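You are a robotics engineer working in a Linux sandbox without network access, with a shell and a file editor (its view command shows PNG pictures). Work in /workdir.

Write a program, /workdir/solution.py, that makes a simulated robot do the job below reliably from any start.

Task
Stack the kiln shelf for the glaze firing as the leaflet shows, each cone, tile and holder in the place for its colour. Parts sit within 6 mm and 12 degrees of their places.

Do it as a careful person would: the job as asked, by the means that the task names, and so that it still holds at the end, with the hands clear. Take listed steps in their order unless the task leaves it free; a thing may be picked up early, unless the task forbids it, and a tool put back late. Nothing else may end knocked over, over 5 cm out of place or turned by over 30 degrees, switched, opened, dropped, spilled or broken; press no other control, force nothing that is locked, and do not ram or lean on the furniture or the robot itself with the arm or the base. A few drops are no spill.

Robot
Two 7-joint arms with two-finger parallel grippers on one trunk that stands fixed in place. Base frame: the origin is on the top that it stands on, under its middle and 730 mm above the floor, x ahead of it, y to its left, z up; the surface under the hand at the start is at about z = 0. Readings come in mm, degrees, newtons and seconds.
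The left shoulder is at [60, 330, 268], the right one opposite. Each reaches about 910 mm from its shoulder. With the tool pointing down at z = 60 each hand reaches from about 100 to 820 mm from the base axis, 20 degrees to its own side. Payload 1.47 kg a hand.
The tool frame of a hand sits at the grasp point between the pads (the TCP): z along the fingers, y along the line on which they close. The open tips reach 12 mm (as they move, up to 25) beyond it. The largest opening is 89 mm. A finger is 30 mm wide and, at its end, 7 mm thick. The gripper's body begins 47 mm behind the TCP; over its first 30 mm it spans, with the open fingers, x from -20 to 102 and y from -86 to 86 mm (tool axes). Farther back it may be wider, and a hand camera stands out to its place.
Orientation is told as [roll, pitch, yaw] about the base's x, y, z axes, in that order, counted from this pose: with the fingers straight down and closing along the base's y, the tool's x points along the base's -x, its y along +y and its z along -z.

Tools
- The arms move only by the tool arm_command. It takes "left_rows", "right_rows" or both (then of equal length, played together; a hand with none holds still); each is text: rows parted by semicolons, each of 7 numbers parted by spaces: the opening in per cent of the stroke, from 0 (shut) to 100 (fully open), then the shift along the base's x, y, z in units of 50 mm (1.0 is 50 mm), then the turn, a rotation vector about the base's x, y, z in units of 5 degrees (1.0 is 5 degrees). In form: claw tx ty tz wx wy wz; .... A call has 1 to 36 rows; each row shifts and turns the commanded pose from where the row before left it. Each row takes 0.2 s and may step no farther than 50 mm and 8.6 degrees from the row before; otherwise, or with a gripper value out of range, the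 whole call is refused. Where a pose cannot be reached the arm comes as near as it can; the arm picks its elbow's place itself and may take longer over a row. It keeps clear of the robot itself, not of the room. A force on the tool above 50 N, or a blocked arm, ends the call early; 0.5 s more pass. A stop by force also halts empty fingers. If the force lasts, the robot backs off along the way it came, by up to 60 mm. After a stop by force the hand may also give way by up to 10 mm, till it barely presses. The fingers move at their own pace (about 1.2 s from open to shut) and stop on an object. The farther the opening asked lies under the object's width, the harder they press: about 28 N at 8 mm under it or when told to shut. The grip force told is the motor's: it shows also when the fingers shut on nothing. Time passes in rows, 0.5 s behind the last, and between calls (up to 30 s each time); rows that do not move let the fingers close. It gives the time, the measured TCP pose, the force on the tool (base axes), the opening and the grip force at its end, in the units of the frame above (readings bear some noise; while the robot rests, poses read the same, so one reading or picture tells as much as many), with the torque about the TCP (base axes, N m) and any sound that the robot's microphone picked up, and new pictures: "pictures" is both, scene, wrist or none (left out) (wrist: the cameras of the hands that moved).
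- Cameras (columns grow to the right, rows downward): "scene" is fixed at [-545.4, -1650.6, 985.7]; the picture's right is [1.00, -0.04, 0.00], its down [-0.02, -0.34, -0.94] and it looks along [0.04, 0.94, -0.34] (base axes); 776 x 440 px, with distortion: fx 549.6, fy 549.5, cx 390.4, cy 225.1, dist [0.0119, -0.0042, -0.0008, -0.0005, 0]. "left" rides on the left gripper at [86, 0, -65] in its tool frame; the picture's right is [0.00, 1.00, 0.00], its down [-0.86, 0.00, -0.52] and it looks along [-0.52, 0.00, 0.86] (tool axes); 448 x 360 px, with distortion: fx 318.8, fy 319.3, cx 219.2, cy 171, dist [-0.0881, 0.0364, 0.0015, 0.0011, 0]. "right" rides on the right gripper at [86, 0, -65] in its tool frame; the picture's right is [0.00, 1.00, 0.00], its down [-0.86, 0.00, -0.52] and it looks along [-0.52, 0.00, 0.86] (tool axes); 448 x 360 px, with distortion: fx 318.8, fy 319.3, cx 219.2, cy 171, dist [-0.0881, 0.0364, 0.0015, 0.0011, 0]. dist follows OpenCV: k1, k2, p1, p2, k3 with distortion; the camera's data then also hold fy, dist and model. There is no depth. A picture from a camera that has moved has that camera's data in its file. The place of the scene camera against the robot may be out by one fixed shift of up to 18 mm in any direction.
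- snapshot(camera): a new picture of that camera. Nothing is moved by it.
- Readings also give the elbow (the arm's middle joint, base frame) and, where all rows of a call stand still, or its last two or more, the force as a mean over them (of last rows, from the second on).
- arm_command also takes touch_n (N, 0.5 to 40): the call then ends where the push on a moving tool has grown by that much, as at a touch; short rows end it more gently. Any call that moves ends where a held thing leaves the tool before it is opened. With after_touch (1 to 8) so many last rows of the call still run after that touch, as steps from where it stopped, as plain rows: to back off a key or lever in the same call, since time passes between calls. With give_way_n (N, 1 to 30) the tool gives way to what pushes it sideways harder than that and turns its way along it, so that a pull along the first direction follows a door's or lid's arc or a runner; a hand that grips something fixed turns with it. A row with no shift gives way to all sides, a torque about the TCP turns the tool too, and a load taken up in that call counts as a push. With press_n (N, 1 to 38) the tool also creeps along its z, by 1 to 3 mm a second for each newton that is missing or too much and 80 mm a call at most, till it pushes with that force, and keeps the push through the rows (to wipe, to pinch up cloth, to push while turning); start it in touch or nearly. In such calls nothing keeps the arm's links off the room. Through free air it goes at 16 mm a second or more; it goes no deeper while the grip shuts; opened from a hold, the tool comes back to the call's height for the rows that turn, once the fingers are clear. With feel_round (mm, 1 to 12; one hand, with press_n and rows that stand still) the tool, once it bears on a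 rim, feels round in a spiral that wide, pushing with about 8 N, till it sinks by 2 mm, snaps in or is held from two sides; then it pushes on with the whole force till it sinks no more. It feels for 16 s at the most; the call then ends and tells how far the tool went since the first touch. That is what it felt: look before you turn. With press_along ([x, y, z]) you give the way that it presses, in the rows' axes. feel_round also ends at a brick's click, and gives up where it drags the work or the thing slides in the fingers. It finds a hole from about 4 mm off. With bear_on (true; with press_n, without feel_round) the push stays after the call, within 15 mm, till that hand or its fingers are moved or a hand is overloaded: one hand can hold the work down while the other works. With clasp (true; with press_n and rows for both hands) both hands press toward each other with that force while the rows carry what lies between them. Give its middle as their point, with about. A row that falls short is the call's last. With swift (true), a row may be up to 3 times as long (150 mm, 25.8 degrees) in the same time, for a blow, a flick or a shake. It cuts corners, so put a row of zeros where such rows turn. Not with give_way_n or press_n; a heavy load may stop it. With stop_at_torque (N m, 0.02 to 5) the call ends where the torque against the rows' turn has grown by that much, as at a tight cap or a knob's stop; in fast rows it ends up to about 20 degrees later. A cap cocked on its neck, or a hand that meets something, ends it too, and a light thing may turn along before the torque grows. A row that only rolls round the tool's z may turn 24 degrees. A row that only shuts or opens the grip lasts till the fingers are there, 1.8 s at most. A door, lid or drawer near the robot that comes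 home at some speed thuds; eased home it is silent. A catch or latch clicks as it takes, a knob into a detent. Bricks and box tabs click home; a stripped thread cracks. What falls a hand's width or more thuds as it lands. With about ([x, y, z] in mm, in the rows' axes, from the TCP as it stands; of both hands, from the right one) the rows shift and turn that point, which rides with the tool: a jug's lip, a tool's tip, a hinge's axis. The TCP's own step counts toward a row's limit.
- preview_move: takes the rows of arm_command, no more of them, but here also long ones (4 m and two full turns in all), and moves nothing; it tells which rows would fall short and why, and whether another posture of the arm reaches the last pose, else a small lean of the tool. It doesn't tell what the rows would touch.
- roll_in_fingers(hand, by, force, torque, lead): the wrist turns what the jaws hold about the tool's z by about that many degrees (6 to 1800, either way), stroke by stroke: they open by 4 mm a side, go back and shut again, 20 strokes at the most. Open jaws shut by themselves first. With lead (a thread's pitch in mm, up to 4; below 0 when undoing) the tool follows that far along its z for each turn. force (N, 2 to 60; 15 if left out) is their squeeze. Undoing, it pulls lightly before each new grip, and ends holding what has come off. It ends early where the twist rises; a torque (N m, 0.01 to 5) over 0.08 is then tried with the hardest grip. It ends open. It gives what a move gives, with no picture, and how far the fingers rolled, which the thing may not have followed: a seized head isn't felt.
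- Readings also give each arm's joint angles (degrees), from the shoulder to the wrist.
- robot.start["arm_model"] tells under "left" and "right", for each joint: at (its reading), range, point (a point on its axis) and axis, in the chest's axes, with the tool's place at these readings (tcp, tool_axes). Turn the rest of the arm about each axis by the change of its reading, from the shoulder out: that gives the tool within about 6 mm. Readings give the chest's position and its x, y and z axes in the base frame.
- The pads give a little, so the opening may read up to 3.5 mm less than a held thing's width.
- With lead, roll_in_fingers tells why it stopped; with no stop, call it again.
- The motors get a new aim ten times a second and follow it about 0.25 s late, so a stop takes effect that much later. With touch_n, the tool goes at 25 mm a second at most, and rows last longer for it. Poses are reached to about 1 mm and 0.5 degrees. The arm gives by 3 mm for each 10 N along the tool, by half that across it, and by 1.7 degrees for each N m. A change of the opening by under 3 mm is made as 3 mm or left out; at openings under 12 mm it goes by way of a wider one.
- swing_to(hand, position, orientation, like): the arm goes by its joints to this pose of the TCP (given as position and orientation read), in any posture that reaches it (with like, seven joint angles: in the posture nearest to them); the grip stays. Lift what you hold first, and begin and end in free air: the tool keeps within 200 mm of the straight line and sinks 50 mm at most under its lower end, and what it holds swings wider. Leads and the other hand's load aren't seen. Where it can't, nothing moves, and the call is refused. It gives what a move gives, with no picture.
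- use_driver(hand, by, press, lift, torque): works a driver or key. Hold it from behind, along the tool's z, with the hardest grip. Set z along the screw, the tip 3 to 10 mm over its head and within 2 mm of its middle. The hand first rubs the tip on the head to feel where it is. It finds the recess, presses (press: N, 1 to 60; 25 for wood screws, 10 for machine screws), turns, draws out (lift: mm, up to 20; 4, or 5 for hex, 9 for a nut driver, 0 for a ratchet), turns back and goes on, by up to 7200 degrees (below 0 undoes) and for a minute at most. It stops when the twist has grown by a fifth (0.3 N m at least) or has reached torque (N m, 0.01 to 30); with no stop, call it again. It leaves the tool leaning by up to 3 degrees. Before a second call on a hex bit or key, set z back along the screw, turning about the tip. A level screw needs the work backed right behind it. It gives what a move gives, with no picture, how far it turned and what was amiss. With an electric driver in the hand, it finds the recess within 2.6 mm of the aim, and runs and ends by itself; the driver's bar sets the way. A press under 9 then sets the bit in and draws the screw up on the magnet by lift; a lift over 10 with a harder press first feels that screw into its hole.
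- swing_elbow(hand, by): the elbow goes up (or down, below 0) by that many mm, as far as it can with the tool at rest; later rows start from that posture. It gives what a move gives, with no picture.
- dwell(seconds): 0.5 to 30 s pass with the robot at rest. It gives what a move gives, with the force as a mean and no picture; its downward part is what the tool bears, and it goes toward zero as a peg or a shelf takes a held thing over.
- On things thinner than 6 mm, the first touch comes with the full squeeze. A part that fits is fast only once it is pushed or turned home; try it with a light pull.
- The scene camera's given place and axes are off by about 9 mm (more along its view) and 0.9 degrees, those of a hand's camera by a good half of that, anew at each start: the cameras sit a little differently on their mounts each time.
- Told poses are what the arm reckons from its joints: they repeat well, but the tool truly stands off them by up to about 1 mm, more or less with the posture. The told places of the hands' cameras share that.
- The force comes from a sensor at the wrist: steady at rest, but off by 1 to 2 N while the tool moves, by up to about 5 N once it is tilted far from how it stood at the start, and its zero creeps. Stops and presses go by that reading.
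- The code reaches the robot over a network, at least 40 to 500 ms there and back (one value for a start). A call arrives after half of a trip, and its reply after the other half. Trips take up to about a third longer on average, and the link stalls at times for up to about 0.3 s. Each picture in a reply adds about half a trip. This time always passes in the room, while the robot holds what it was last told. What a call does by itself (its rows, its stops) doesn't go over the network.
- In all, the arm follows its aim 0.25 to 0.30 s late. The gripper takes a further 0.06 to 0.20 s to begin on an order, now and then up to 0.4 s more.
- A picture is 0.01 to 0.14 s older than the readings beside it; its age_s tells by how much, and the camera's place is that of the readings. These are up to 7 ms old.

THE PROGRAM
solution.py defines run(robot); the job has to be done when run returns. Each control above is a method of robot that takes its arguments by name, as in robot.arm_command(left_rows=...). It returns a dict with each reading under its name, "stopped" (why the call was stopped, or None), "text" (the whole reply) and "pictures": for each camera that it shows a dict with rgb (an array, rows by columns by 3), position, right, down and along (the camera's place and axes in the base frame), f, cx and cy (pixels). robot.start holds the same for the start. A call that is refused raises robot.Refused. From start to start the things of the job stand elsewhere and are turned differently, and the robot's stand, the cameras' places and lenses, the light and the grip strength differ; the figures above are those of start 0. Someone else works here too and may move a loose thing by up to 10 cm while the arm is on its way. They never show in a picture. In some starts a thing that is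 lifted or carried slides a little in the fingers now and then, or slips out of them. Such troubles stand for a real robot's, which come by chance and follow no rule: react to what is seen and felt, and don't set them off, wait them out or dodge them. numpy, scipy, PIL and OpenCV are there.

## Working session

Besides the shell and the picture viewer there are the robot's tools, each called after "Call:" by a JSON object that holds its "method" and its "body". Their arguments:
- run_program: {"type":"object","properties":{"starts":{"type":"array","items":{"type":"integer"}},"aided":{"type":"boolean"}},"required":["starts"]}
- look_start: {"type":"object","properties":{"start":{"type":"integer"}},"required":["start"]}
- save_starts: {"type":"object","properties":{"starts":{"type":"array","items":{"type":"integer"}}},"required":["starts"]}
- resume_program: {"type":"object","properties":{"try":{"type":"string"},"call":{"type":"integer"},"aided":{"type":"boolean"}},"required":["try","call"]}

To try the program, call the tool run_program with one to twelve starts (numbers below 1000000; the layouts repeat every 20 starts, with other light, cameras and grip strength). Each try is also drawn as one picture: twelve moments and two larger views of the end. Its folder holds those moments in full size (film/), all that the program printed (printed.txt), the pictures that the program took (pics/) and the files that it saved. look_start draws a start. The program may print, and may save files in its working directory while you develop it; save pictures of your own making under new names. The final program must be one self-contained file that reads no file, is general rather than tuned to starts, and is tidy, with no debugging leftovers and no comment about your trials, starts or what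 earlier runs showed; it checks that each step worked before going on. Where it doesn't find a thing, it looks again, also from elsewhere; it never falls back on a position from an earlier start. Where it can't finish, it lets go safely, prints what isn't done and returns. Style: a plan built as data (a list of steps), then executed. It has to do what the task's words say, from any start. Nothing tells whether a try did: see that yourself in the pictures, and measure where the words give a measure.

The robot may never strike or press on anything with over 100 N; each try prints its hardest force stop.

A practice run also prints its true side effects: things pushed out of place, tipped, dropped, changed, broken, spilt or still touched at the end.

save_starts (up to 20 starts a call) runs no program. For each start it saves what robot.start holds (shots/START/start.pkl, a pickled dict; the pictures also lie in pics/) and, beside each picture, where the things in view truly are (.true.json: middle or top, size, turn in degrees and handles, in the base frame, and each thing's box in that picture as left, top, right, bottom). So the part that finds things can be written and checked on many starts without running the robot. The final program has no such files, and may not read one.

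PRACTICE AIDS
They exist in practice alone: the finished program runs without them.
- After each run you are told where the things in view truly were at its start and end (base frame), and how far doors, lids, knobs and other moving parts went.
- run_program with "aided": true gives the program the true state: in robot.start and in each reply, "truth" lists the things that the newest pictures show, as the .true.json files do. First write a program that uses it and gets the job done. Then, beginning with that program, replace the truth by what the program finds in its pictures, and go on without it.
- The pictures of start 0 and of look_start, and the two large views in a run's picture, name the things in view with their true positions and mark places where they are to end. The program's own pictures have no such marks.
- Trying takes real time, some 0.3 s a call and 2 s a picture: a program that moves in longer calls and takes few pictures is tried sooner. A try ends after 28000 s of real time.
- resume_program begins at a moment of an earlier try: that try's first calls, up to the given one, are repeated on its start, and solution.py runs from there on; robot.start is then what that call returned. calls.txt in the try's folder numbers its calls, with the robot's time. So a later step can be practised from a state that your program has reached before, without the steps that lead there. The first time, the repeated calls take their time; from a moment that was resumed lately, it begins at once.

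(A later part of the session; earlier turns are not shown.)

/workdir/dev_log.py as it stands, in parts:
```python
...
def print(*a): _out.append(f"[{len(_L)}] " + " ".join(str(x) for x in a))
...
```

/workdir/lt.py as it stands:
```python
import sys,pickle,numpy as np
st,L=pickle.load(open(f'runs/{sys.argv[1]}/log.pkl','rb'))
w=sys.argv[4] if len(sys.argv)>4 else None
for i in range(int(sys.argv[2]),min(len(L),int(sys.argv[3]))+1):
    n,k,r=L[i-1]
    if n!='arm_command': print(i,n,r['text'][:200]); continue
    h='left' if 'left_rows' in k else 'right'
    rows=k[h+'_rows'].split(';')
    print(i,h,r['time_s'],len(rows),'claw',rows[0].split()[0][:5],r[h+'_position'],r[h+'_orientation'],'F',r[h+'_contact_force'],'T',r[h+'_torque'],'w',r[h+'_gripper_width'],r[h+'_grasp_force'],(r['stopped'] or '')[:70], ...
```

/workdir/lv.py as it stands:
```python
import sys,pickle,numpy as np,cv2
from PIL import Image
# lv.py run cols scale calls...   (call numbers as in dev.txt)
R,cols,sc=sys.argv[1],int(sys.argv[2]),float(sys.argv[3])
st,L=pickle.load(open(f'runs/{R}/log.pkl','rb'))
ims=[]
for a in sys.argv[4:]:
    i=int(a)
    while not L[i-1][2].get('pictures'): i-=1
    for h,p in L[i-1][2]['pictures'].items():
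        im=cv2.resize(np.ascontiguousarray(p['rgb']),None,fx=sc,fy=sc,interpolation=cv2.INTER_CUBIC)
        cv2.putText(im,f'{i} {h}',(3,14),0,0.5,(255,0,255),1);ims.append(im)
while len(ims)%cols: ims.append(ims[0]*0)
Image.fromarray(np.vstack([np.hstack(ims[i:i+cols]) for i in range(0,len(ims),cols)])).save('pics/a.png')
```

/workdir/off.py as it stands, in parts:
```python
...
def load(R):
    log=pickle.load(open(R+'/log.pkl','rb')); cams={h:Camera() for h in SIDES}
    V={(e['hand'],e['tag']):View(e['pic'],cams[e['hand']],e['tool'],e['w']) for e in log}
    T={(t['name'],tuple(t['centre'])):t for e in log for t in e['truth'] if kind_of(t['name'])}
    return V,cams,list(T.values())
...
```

View /workdir/pics/a.png

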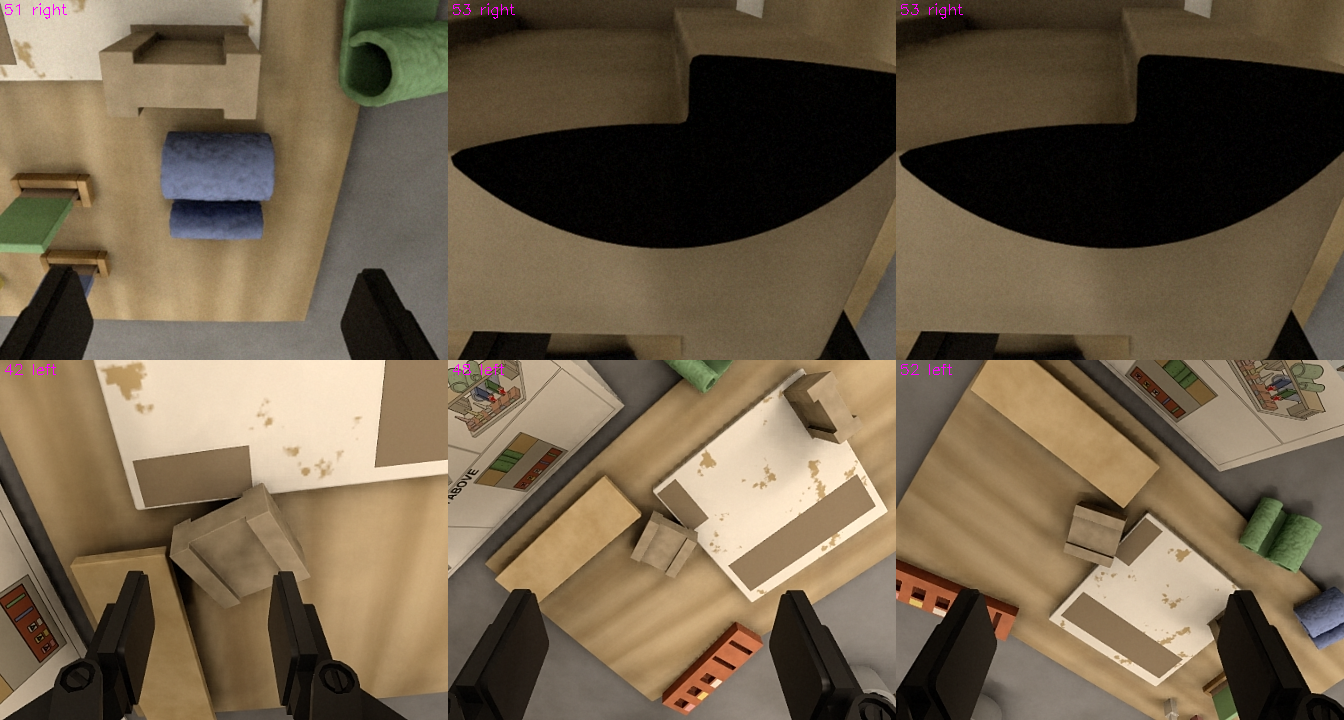

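```bash
cd /workdir && python - <<'EOF'
import pickle
st,L=pickle.load(open(f'/workdir/runs/013_start8/log.pkl','rb'))
for j in range(125,136): print(L[j][2]['text'][:260])
st,L=pickle.load(open(f'/workdir/runs/013_start5/log.pkl','rb'))
print(L[96][2]['text'][-900:])
EOF
python lt.py 013_start7 96 98 | cut -c1-200; python - <<'EOF'
import pickle
st,L=pickle.load(open(f'/workdir/runs/013_start7/log.pkl','rb'))
print(L[-1][2]['left_joint angles'])
st,L=pickle.load(open(f'/workdir/runs/012_start0/log.pkl','rb'))
print([i+1 for i in range(140,len(L)) if L[i][2].get('pictures')])
EOF
python lv.py 012_start0 3 1.3 142 144 152 154 156 133
```

```text
left hand would fall short: row 5, 6, 7, 8 (row 5: the arm would meet the other arm; short by 98.0 mm and 8.0 degrees; another posture of the arm reaches the last pose)
left hand would fall short: row 5, 6, 7, 8 (row 5: the arm would meet the other arm; short by 80.0 mm and 4.0 degrees; another posture of the arm reaches the last pose)
right hand would fall short: row 2, 3, 4 (row 2: the arm would meet the robot's body; short by 30.0 mm and 7.0 degrees; another posture of the arm reaches the last pose)
right hand would fall short: row 3, 4 (row 3: joint 2, 4 at its end (1 is at the shoulder); short by 53.0 mm and 0.0 degrees; another posture of the arm reaches the last pose)
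left hand would fall short: row 5, 6, 7, 8 (row 5: the arm would meet the other arm; short by 78.0 mm and 6.0 degrees; another posture of the arm reaches the last pose)
right hand would fall short: row 2, 3, 4, 5, 6, 7, 8 (row 2: the arm would meet the robot's body; short by 32.0 mm and 14.0 degrees; another posture of the arm reaches the last pose)
left hand would fall short: row 5, 6, 7, 8 (row 5: the arm would meet the other arm; short by 119.0 mm and 9.0 degrees; another posture of the arm reaches the last pose)
right hand would fall short: row 3, 4 (row 3: the arm would meet the robot's body; short by 68.0 mm and 0.0 degrees; another posture of the arm reaches the last pose)
right hand would fall short: row 2, 3, 4, 5 (row 2: the arm would meet the robot's body; short by 36.0 mm and 8.0 degrees; another posture of the arm reaches the last pose)
right hand would fall short: row 3, 4, 5 (row 3: the arm would meet the robot's body; short by 37.0 mm and 16.0 degrees; another posture of the arm reaches the last pose)
right hand would fall short: row 3, 4, 5, 6, 7, 8, 9 (row 3: the arm would meet the robot's body; short by 32.0 mm and 14.0 degrees; another posture of the arm reaches the last pose)
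, 449.4, 330.3]
left_orientation: [0.1, 0.1, 149.9]
left_contact_force: [0.4, -0.3, -0.3]
left_torque: [0.03, 0.05, 0.0]
left_gripper_width: 88.7
left_grasp_force: 0.0
left_joint angles: [-24.9, -41.5, -1.1, 135.2, -0.6, 86.2, -55.8]
left_elbow: [-81.0, 266.1, 522.1]
right_position: [203.9, 219.6, 262.2]
right_orientation: [-0.1, -0.1, -90.3]
right_contact_force: [-0.2, 0.2, 0.1]
right_torque: [-0.03, -0.02, -0.01]
right_gripper_width: 88.7
right_grasp_force: 0.0
right_joint angles: [-54.7, -35.4, 110.7, 86.0, 33.3, 81.7, -35.0]
right_elbow: [-6.8, -150.9, 496.0]
right hand out of reach, approached as far as the arm can: row 20 (row 20: the arm would meet the other arm; short by 8.0 mm and 0.0 degrees)
right joints allow a turn about the tool's z of: [0.0, -60.0]
chest position: [0.1, 0.1, 268.0]
chest axes: [[1.0, 0.0, 0.0], [0.0, 1.0, 0.0], [0.0, 0.0, 1.0]]
head pan, tilt: [-1.8, 61.5]
96 left 246.8 2 claw 87.73 [412.3, 24.9, 121.5] [0.0, -0.2, 90.3] F [-0.1, 0.2, 0.6] T [-0.05, -0.03, -0.01] w 77.7 0.0  []
97 left 248.6 5 claw 100.0 [411.2, 5.1, 161.3] [0.0, -0.2, 90.3] F [-0.2, 0.3, 0.4] T [-0.06, -0.03, 0.0] w 88.4 0.2  []
98 left 250.0 3 claw 100.0 [411.8, 5.6, 259.7] [0.0, -0.2, 90.4] F [0.2, 0.1, 0.7] T [-0.02, 0.04, -0.01] w 88.4 0.0  []
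[-40.0, 21.4, 92.7, 110.0, -22.6, 72.6, -29.6]
[142, 144, 156, 158, 160, 162, 164, 166, 168, 170, 172, 175, 177, 179]
```

View /workdir/pics/a.png

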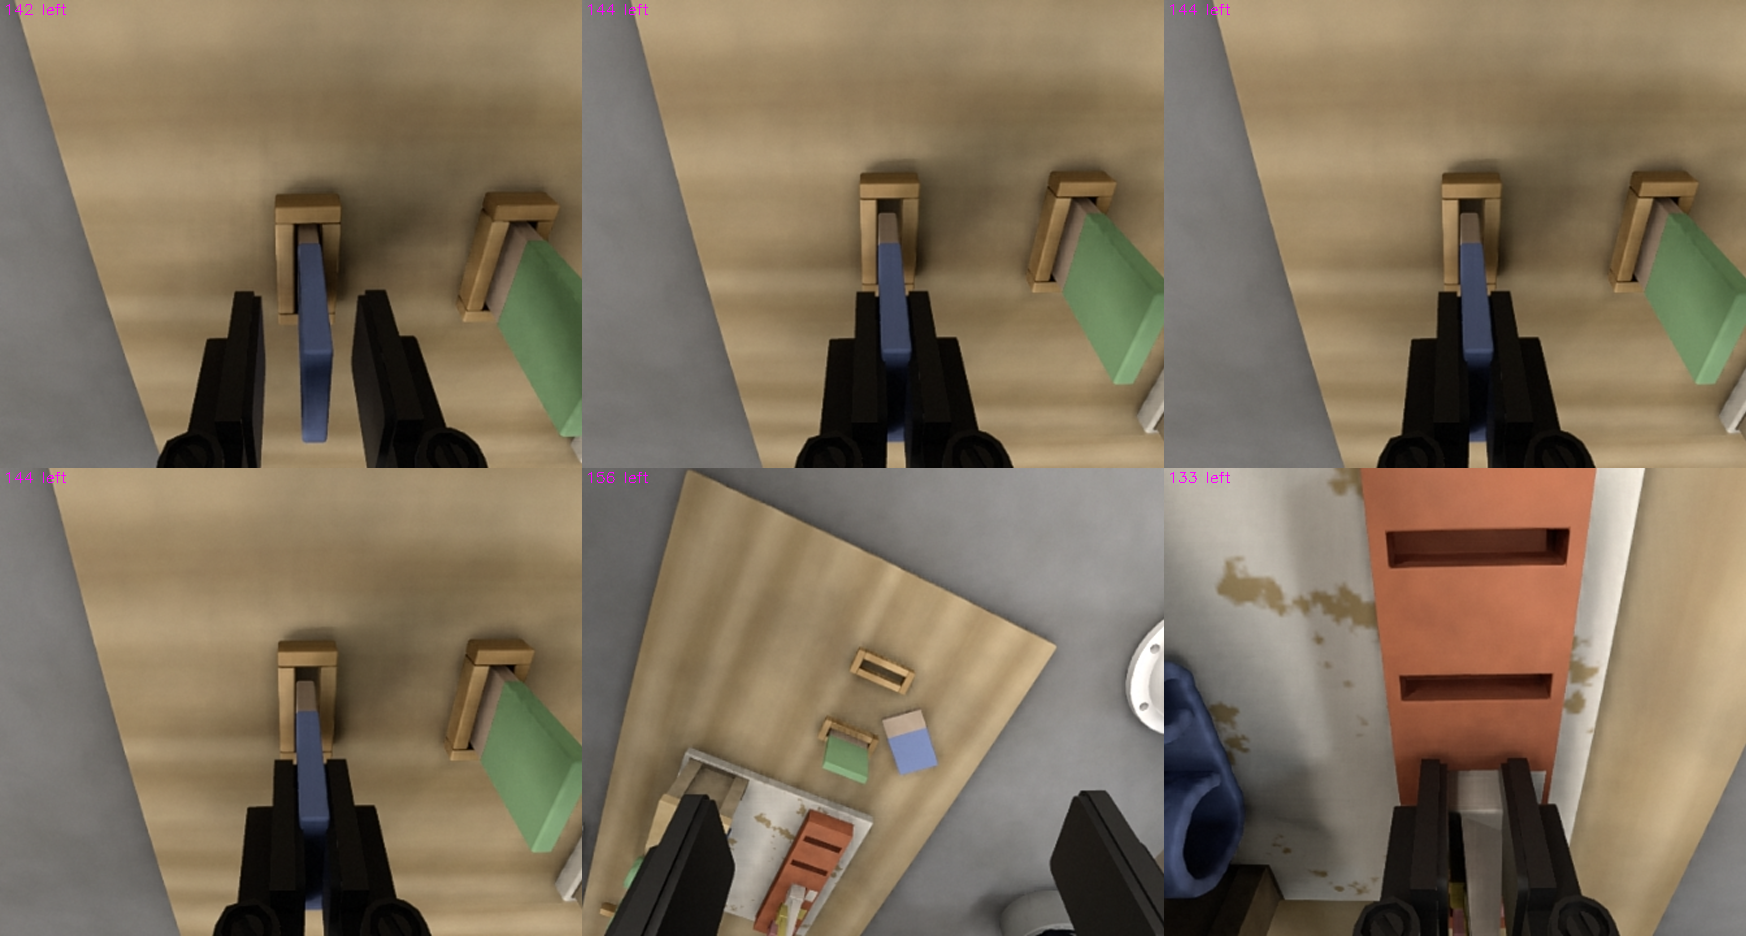

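```bash
cd /workdir && ls && wc -l src/*.py dev_log.py && cat mk.sh && cat src/a_geom.py src/b_parts.py
```

```text
cal0.py
cal247.npy
cals.pkl
chk_loc.py
col.pkl
dev0.py
dev_log.py
dev_survey.py
l1.txt
l2.txt
leafchk.py
lib0.py
loc.txt
lt.py
lv.py
mk.sh
mont.py
off.py
pics
rect0.py
rect1.py
rl.py
runs
shots
solution.py
src
start0
t_cal.py
t_cal2.py
t_col.py
t_like.py
t_loc.py
t_show.py
tab.py
tab.txt
tab2.py
tr.py
vw.py
  203 src/a_geom.py
  183 src/b_parts.py
  123 src/c_vision.py
  231 src/d_find.py
  126 src/e_arm.py
  127 src/f_world.py
  242 src/g_work.py
   62 src/h_plan.py
   55 dev_log.py
 1352 total
#!/bin/bash
cd /workdir; cat src/[a-h]_*.py > solution.py; [ "$1" = final ] || cat dev_log.py >> solution.py; python -c "exec(open('solution.py').read())"
import functools
import itertools
from dataclasses import dataclass, field

import cv2
import numpy as np
from scipy import fft, ndimage
from scipy.spatial import ConvexHull
from scipy.spatial.transform import Rotation

# ---------------------------------------------------------------- poses (4 x 4 matrices, mm and degrees)

X, Y, Z = np.eye(3)
FINGERS_DOWN = np.diag([-1.0, 1.0, -1.0])


def turn(axis, degrees):
    return Rotation.from_rotvec(np.asarray(axis, float) * degrees, degrees=True).as_matrix()


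def turn_vector(rotation):
    return Rotation.from_matrix(rotation).as_rotvec(degrees=True)


def pose(position=(0, 0, 0), rotation=None):
    out = np.eye(4)
    out[:3, 3] = position
    if rotation is not None:
        out[:3, :3] = rotation
    return out


def upright(x, y, z, yaw=0.0):
    return pose((x, y, z), turn(Z, yaw))


def twist(six):
    return pose(six[:3], turn(six[3:6], 1.0))


def inverse(frame):
    return pose(-frame[:3, :3].T @ frame[:3, 3], frame[:3, :3].T)


def apply(frame, points):
    return np.asarray(points, float) @ frame[:3, :3].T + frame[:3, 3]


def shifted(frame, by):
    return pose(by) @ frame


def turned(frame, rotation, about):
    """The frame turned, in the outer axes, about a point of its own."""
    return pose(apply(frame, about), rotation @ frame[:3, :3]) @ pose(-np.asarray(about, float))


def yaw_of(frame):
    return np.degrees(np.arctan2(frame[1, 0] - frame[0, 1], frame[0, 0] + frame[1, 1]))


def tilt_of(frame):
    return np.degrees(np.arccos(np.clip(frame[2, 2], -1, 1)))


def angle_between(first, second):
    return np.linalg.norm(turn_vector(first[:3, :3] @ second[:3, :3].T))


def distance(first, second):
    return np.linalg.norm(first[:3, 3] - second[:3, 3])


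def wrap(degrees, period=360.0):
    return (degrees + period / 2) % period - period / 2


def unit(vectors):
    return vectors / np.maximum(np.linalg.norm(vectors, axis=-1, keepdims=True), 1e-9)


def tool_axes(yaw, pitch=0.0, roll=0.0):
    return Rotation.from_euler("xyz", [roll, pitch, yaw], degrees=True).as_matrix() @ FINGERS_DOWN


# ---------------------------------------------------------------- shapes


class Solid:
    """A convex body, given by its corners."""

    def __init__(self, corners):
        self.corners = np.asarray(corners, float)
        self.hull = ConvexHull(self.corners)
        planes = np.unique(self.hull.equations.round(5), axis=0)
        self.normals, self.offsets = planes[:, :3], planes[:, 3]
        self.middle = (self.corners.min(axis=0) + self.corners.max(axis=0)) / 2
        self.radius = np.linalg.norm(self.corners - self.middle, axis=1).max()

    def wire(self):
        """Points along its edges."""
        hull, points = self.hull, []
        for face, others in enumerate(hull.neighbors):
            for corner, other in enumerate(others):
                if other > face and hull.equations[face, :3] @ hull.equations[other, :3] < 0.9999:
                    start, end = self.corners[np.delete(hull.simplices[face], corner)]
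                    points.append(np.linspace(start, end, min(40, 2 + int(np.linalg.norm(end - start) / 4))))
        return np.vstack(points)

    def gap(self, points):
        return (points @ self.normals.T + self.offsets).max(axis=1).min()

    def hides(self, points, eye, grow):
        rays, to_middle = points - eye, self.middle - eye
        beyond = to_middle @ to_middle - (self.radius + 2 * abs(grow)) ** 2
        if not np.any(np.square(rays @ to_middle) > beyond * np.einsum("ij,ij->i", rays, rays)):
            return np.zeros(len(points), bool)
        start = points @ self.normals.T + self.offsets - grow
        slope = (eye - points) @ self.normals.T
        cross = -start / np.where(np.abs(slope) < 1e-9, 1e-9, slope)
        enter = np.where(slope < 0, cross, 0.0).max(axis=1).clip(0)
        leave = np.where(slope >= 0, cross, 1.0).min(axis=1).clip(None, 1)
        return enter < leave


def gap_between(solids, frame, other_solids, other_frame, enough):
    """About the least distance between two sets of solids, but no more than enough; below 0 where they overlap."""
    there, back = inverse(other_frame) @ frame, inverse(frame) @ other_frame
    for solid, other in itertools.product(solids, other_solids):
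        if other.gap(apply(there, solid.middle[None])) - solid.radius < enough:
            enough = min(enough, other.gap(apply(there, solid.wire)), solid.gap(apply(back, other.wire)))
    return enough


def block(xs, ys, zs):
    return Solid(list(itertools.product(xs, ys, zs)))


def rectangle(x, y, long, wide):
    return np.array([(x - long / 2, y - wide / 2), (x + long / 2, y - wide / 2),
                     (x + long / 2, y + wide / 2), (x - long / 2, y + wide / 2)])


def at_height(outline, z):
    return np.column_stack([outline, np.full(len(outline), float(z))])


class Shape:
    """Convex solids, points along the edges that a camera can see of them, and points on their skin."""

    def __init__(self, spacing):
        self.spacing = spacing
        self.solids = []
        self.points, self.tangents, self.faces = np.zeros((0, 3)), np.zeros((0, 3)), np.zeros((0, 2, 3))
        self.rounded, self.lengths = np.zeros(0, bool), np.zeros(0)
        self.skin, self.skin_normals = np.zeros((0, 3)), np.zeros((0, 3))

    def edge(self, start, end, face, other_face, rounded=False):
        count = max(1, round(np.linalg.norm(end - start) / self.spacing))
        along = (np.arange(count)[:, None] + 0.5) / count
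        self.points = np.vstack([self.points, start + along * (end - start)])
        self.tangents = np.vstack([self.tangents, np.tile(unit(end - start), (count, 1))])
        self.faces = np.vstack([self.faces, np.tile([face, other_face], (count, 1, 1))])
        self.rounded = np.append(self.rounded, [rounded] * count)
        self.lengths = np.append(self.lengths, [np.linalg.norm(end - start) / count] * count)
        if not np.allclose(face, other_face):
            for normal, other in ((face, other_face), (other_face, face))[:2 - rounded]:
                inward = unit(np.cross(normal, end - start))
                inward *= -np.sign(inward @ other)
                self.skin = np.vstack([self.skin, start + along * (end - start) + 2.5 * inward])
                self.skin_normals = np.vstack([self.skin_normals, np.tile(normal, (count, 1))])

    def mark(self, outline, face=Z):
        for start, end in zip(outline, np.roll(outline, -1, axis=0)):
            self.edge(start, end, face, face)

    def prism(self, foot, head, rounded=False, with_foot=True):
        """The edges of the body between two outlines that run anticlockwise as seen from the head."""
        axis = unit(head.mean(axis=0) - foot.mean(axis=0))
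        sides = unit(np.cross(np.roll(foot, -1, axis=0) - foot, head - foot))
        for k, side in enumerate(sides):
            after = (k + 1) % len(foot)
            self.edge(head[k], head[after], side, axis)
            self.edge(foot[k], head[k], side, sides[k - 1], rounded)
            if with_foot:
                self.edge(foot[k], foot[after], side, -axis)

    def box(self, long, wide, low, high):
        outline = rectangle(0, 0, long, wide)
        self.prism(at_height(outline, low), at_height(outline, high))
        self.solids.append(block((-long / 2, long / 2), (-wide / 2, wide / 2), (low, high)))

    @property
    def corners(self):
        return np.vstack([solid.corners for solid in self.solids])

    def visible(self, eye):
        facing = np.einsum("nij,nj->ni", self.faces, unit(eye - self.points))
        shown = np.where(self.rounded, facing[:, 0] * facing[:, 1] < 0, facing.max(axis=1) > 0.08)
        for solid in self.solids:
            shown[shown] = ~solid.hides(self.points[shown], eye, -0.4)
        return shown, facing.min(axis=1) < 0.02


# ---------------------------------------------------------------- the parts
# Each part's origin is under its middle, and its axes are the shelf's when it stands in its place.

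BOARD_TOP = 12.0
SHELF_THICK = 12.0
PROP_HEIGHT = 55.0
BAT_THICK = 10.0
SETTER_HEIGHT = 18.0
SETTER_FLOOR = 9.0
BRIDGE_X, PROP_Y, SETTER_X = 60.0, 80.0, -55.0
SOCKET_Y = {"pink": 68.0, "yellow": 37.0, "white": 6.0}
SLOT_Y = {"blue": -30.0, "green": -64.0}


def shelf_shape():
    shape = Shape(6.0)
    shape.solids.append(block((-95, 95), (-95, 95), (0, SHELF_THICK)))
    for mark in (rectangle(SETTER_X, 0, 47, 172), rectangle(BRIDGE_X, PROP_Y, 58, 26), rectangle(BRIDGE_X, -PROP_Y, 58, 26)):
        shape.mark(at_height(mark, SHELF_THICK + 0.2))
    shape.skin = at_height(np.array(list(itertools.product((-87, -20, 0, 20), range(-60, 61, 10)))), SHELF_THICK)
    shape.skin_normals = np.tile(Z, (len(shape.skin), 1))
    return shape


def prop_shape():
    shape = Shape(3.0)
    half = np.array([(28, -12), (28, 12), (16, 12), (16, 8), (-16, 8), (-16, 12)], float)
    outline = np.vstack([half, -half])
    shape.prism(at_height(outline, 0), at_height(outline, PROP_HEIGHT))
    for xs, ys in (((16, 28), (-12, 12)), ((-28, -16), (-12, 12)), ((-27, 27), (-8, 8))):
        shape.solids.append(block(xs, ys, (0, PROP_HEIGHT)))
    return shape


def bat_shape():
    shape = Shape(5.0)
    shape.box(58, 190, 0, BAT_THICK)
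    return shape


def setter_shape():
    shape = Shape(3.0)
    shape.box(45, 170, 0, SETTER_HEIGHT)
    for y in SOCKET_Y.values():
        shape.mark(at_height(rectangle(0, y, 16.6, 16.6), SETTER_HEIGHT))
    for y in SLOT_Y.values():
        shape.mark(at_height(rectangle(0, y, 37.6, 7.6), SETTER_HEIGHT))
    return shape


def holder_shape():
    shape = Shape(4.0)
    big = [(27.4, 0), (32.4, 2.5), (35.4, 8), (36.7, 15), (36.7, 22), (34.9, 29), (31.4, 35), (25.9, 39),
           (19.4, 40.3), (12.4, 38.7), (6.9, 34), (3.4, 27.5), (1.9, 20), (2.4, 13), (4.4, 4.5)]
    small = [(-15.6, 4.5), (-15.6, 14), (-17.1, 20.5), (-21.1, 24.8), (-26.6, 26.2), (-32.1, 24),
             (-35.6, 19.5), (-36.6, 14), (-35.1, 8), (-31.6, 3), (-25.6, 0)]
    slab = [(27.4, 0), (27.4, 4.5), (-25.6, 4.5), (-25.6, 0)]
    big_hole = [(29, 6), (31.9, 15), (31.4, 23), (28.4, 31), (23.4, 35), (18.9, 35.8), (13.4, 34), (8.4, 28), (6.4, 20), (8, 11)]
    small_hole = [(-20.6, 8), (-20.6, 15), (-22.6, 20), (-25.6, 22), (-29.6, 20), (-31.9, 14), (-30.6, 8)]

    def end(profile, x):
        return np.column_stack([np.full(len(profile), float(x)), profile])

    shape.prism(end(big + small, -30), end(big + small, 30), rounded=True)
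    for profile in (big, small, slab):
        shape.solids.append(Solid(np.vstack([end(profile, -30), end(profile, 30)])))
    for hole, side in itertools.product((big_hole, small_hole), (-1, 1)):
        shape.mark(end(hole, 30 * side), X * side)
    return shape


def cone_shape():
    shape = Shape(1.8)
    shape.box(15, 15, 0, 23.5)
    triangle = np.array([(-1, 0), (0.5, -0.866), (0.5, 0.866)])
    foot, tip = at_height(7 * triangle, 23.5), at_height(2.3 * triangle, 66)
    shape.prism(foot, tip, with_foot=False)
    shape.solids.append(Solid(np.vstack([foot, tip])))
    return shape


def tile_shape():
    shape = Shape(2.0)
    glazed = rectangle(0, 0, 36, 6)
    shape.prism(at_height(glazed, 18), at_height(glazed, 60))
    shape.solids.append(block((-18, 18), (-3, 3), (0, 60)))
    return shape


# How far a fit may shift a part along x, y, z and turn it about them.
LEVEL = (30, 30, 0.01, 0.01, 0.01, 30)
TIPPED = (30, 30, 4, 8, 8, 30)


@dataclass(eq=False)
class Hold:
    """Where the jaws can take a part, in its own axes."""
    across: np.ndarray
    width: float
    pinch: tuple                # the middle of what the pads cover
    depth: float                # how far the tips go past that
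    cost: float = 0.0


@dataclass(eq=False)
class Kind:
    """What a sort of part looks like, and how it is taken."""
    name: str
    shape: Shape
    colour: str
    holds: tuple = ()
    period: float = 360.0       # the turn about its upright after which it is the same again
    alike: float = 180.0        # the turn after which it looks much the same
    patch: float = 0.0          # it is sought as a patch of colour narrower than this; if 0, by its top's outline
    slack: float = 1.0          # pixels by which its true edges may stray from the shape's
    spread: tuple = LEVEL

    @property
    def vivid(self):
        return self.colour in ("blue", "green", "pink", "yellow", "red")

    def middle(self):
        corners = self.shape.corners
        return (corners.min(axis=0) + corners.max(axis=0)) / 2

    def radius(self):
        return np.linalg.norm(self.shape.corners - self.middle, axis=1).max()


SHELF = Kind("shelf", shelf_shape(), "white")
PROP = Kind("prop", prop_shape(), "grey", period=180,
            holds=(Hold(X, 56, (0, 0, 37), 16), Hold(Y, 24, (20, 0, 37), 16, 6), Hold(Y, 24, (-20, 0, 37), 16, 6)))
BAT = Kind("bat", bat_shape(), "tan", period=180,
           holds=tuple(Hold(X, 58, (0, y, 5), 9, abs(y) / 2) for y in (0, -15, 15)))
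SETTER = Kind("setter", setter_shape(), "red",
              holds=tuple(Hold(X, 45, (0, y, 10), 7.5, abs(y) / 2) for y in (0, -15, 15)))
HOLDERS = {colour: Kind(f"{colour} holder", holder_shape(), colour, patch=130, slack=1.6, spread=TIPPED,
                        holds=(Hold(X, 60, (0, 5, 14), 11.5), Hold(Y, 73, (0, 0, 14), 10, 8)))
           for colour in ("blue", "green")}
CONES = {colour: Kind(f"{colour} cone", cone_shape(), colour, alike=90, patch=36,
                      holds=(Hold(X, 15, (0, 0, 18), 6), Hold(Y, 15, (0, 0, 18), 6, 1)))
         for colour in SOCKET_Y}
TILES = {colour: Kind(f"{colour} tile", tile_shape(), colour, period=180, patch=50,
                      holds=(Hold(Y, 6, (0, 0, 48), 12), Hold(X, 36, (0, 0, 48), 12, 6)))
         for colour in SLOT_Y}


# ---------------------------------------------------------------- the gripper (tool axes)

STROKE = 88.9
CAMERA_AT = np.array([86.0, 0.0, -65.0])
CAMERA_LOOKS = np.array([-0.5165, 0.0, 0.8563])
LINK = 55.0


def tip_reach(opening):
    """How far the finger tips stand beyond the TCP: they ride on a linkage."""
    return np.sqrt(LINK ** 2 - (opening / 2 - 9) ** 2) - 29.9


def extruded(profile, xs, side=1):
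    return Solid([(x, side * y, z) for y, z in profile for x in xs])


def finger_solids(opening, grow=0.0):
    pad, tip = opening / 2, tip_reach(opening)
    knuckle = np.arcsin((pad - 9) / LINK) + np.radians(26.5)
    blade = [(pad, tip + grow), (pad + 7 + grow, tip + grow), (pad + 13 + grow, tip - 12),
             (pad + 26, tip - 42), (pad, tip - 42)]
    links = [(pad, tip - 42), (pad + 26, tip - 42), (pad + 35, tip - 58), (pad, tip - 58), (20, -76), (42, -96),
             (35 + 54 * np.sin(knuckle), -91 + 54 * np.cos(knuckle))]
    return [extruded(profile, (-wide - grow, wide + grow), side)
            for side in (-1, 1) for profile, wide in ((blade, 15.5), (links, 17))]


HAND_BODY = [Solid([(x * sx, y * sy, z) for x, y, z in ((26, 50, -45), (39, 52, -150), (48, 52, -165), (48, 52, -260))
                    for sx in (-1, 1) for sy in (-1, 1)]),
             extruded([(-13, -62), (13, -62), (13, -98), (-13, -98)], (73, 109)),
             Solid([(x, y, z) for x, z in ((35, -112), (35, -128), (80, -84), (80, -100)) for y in (-6, 6)])]
```

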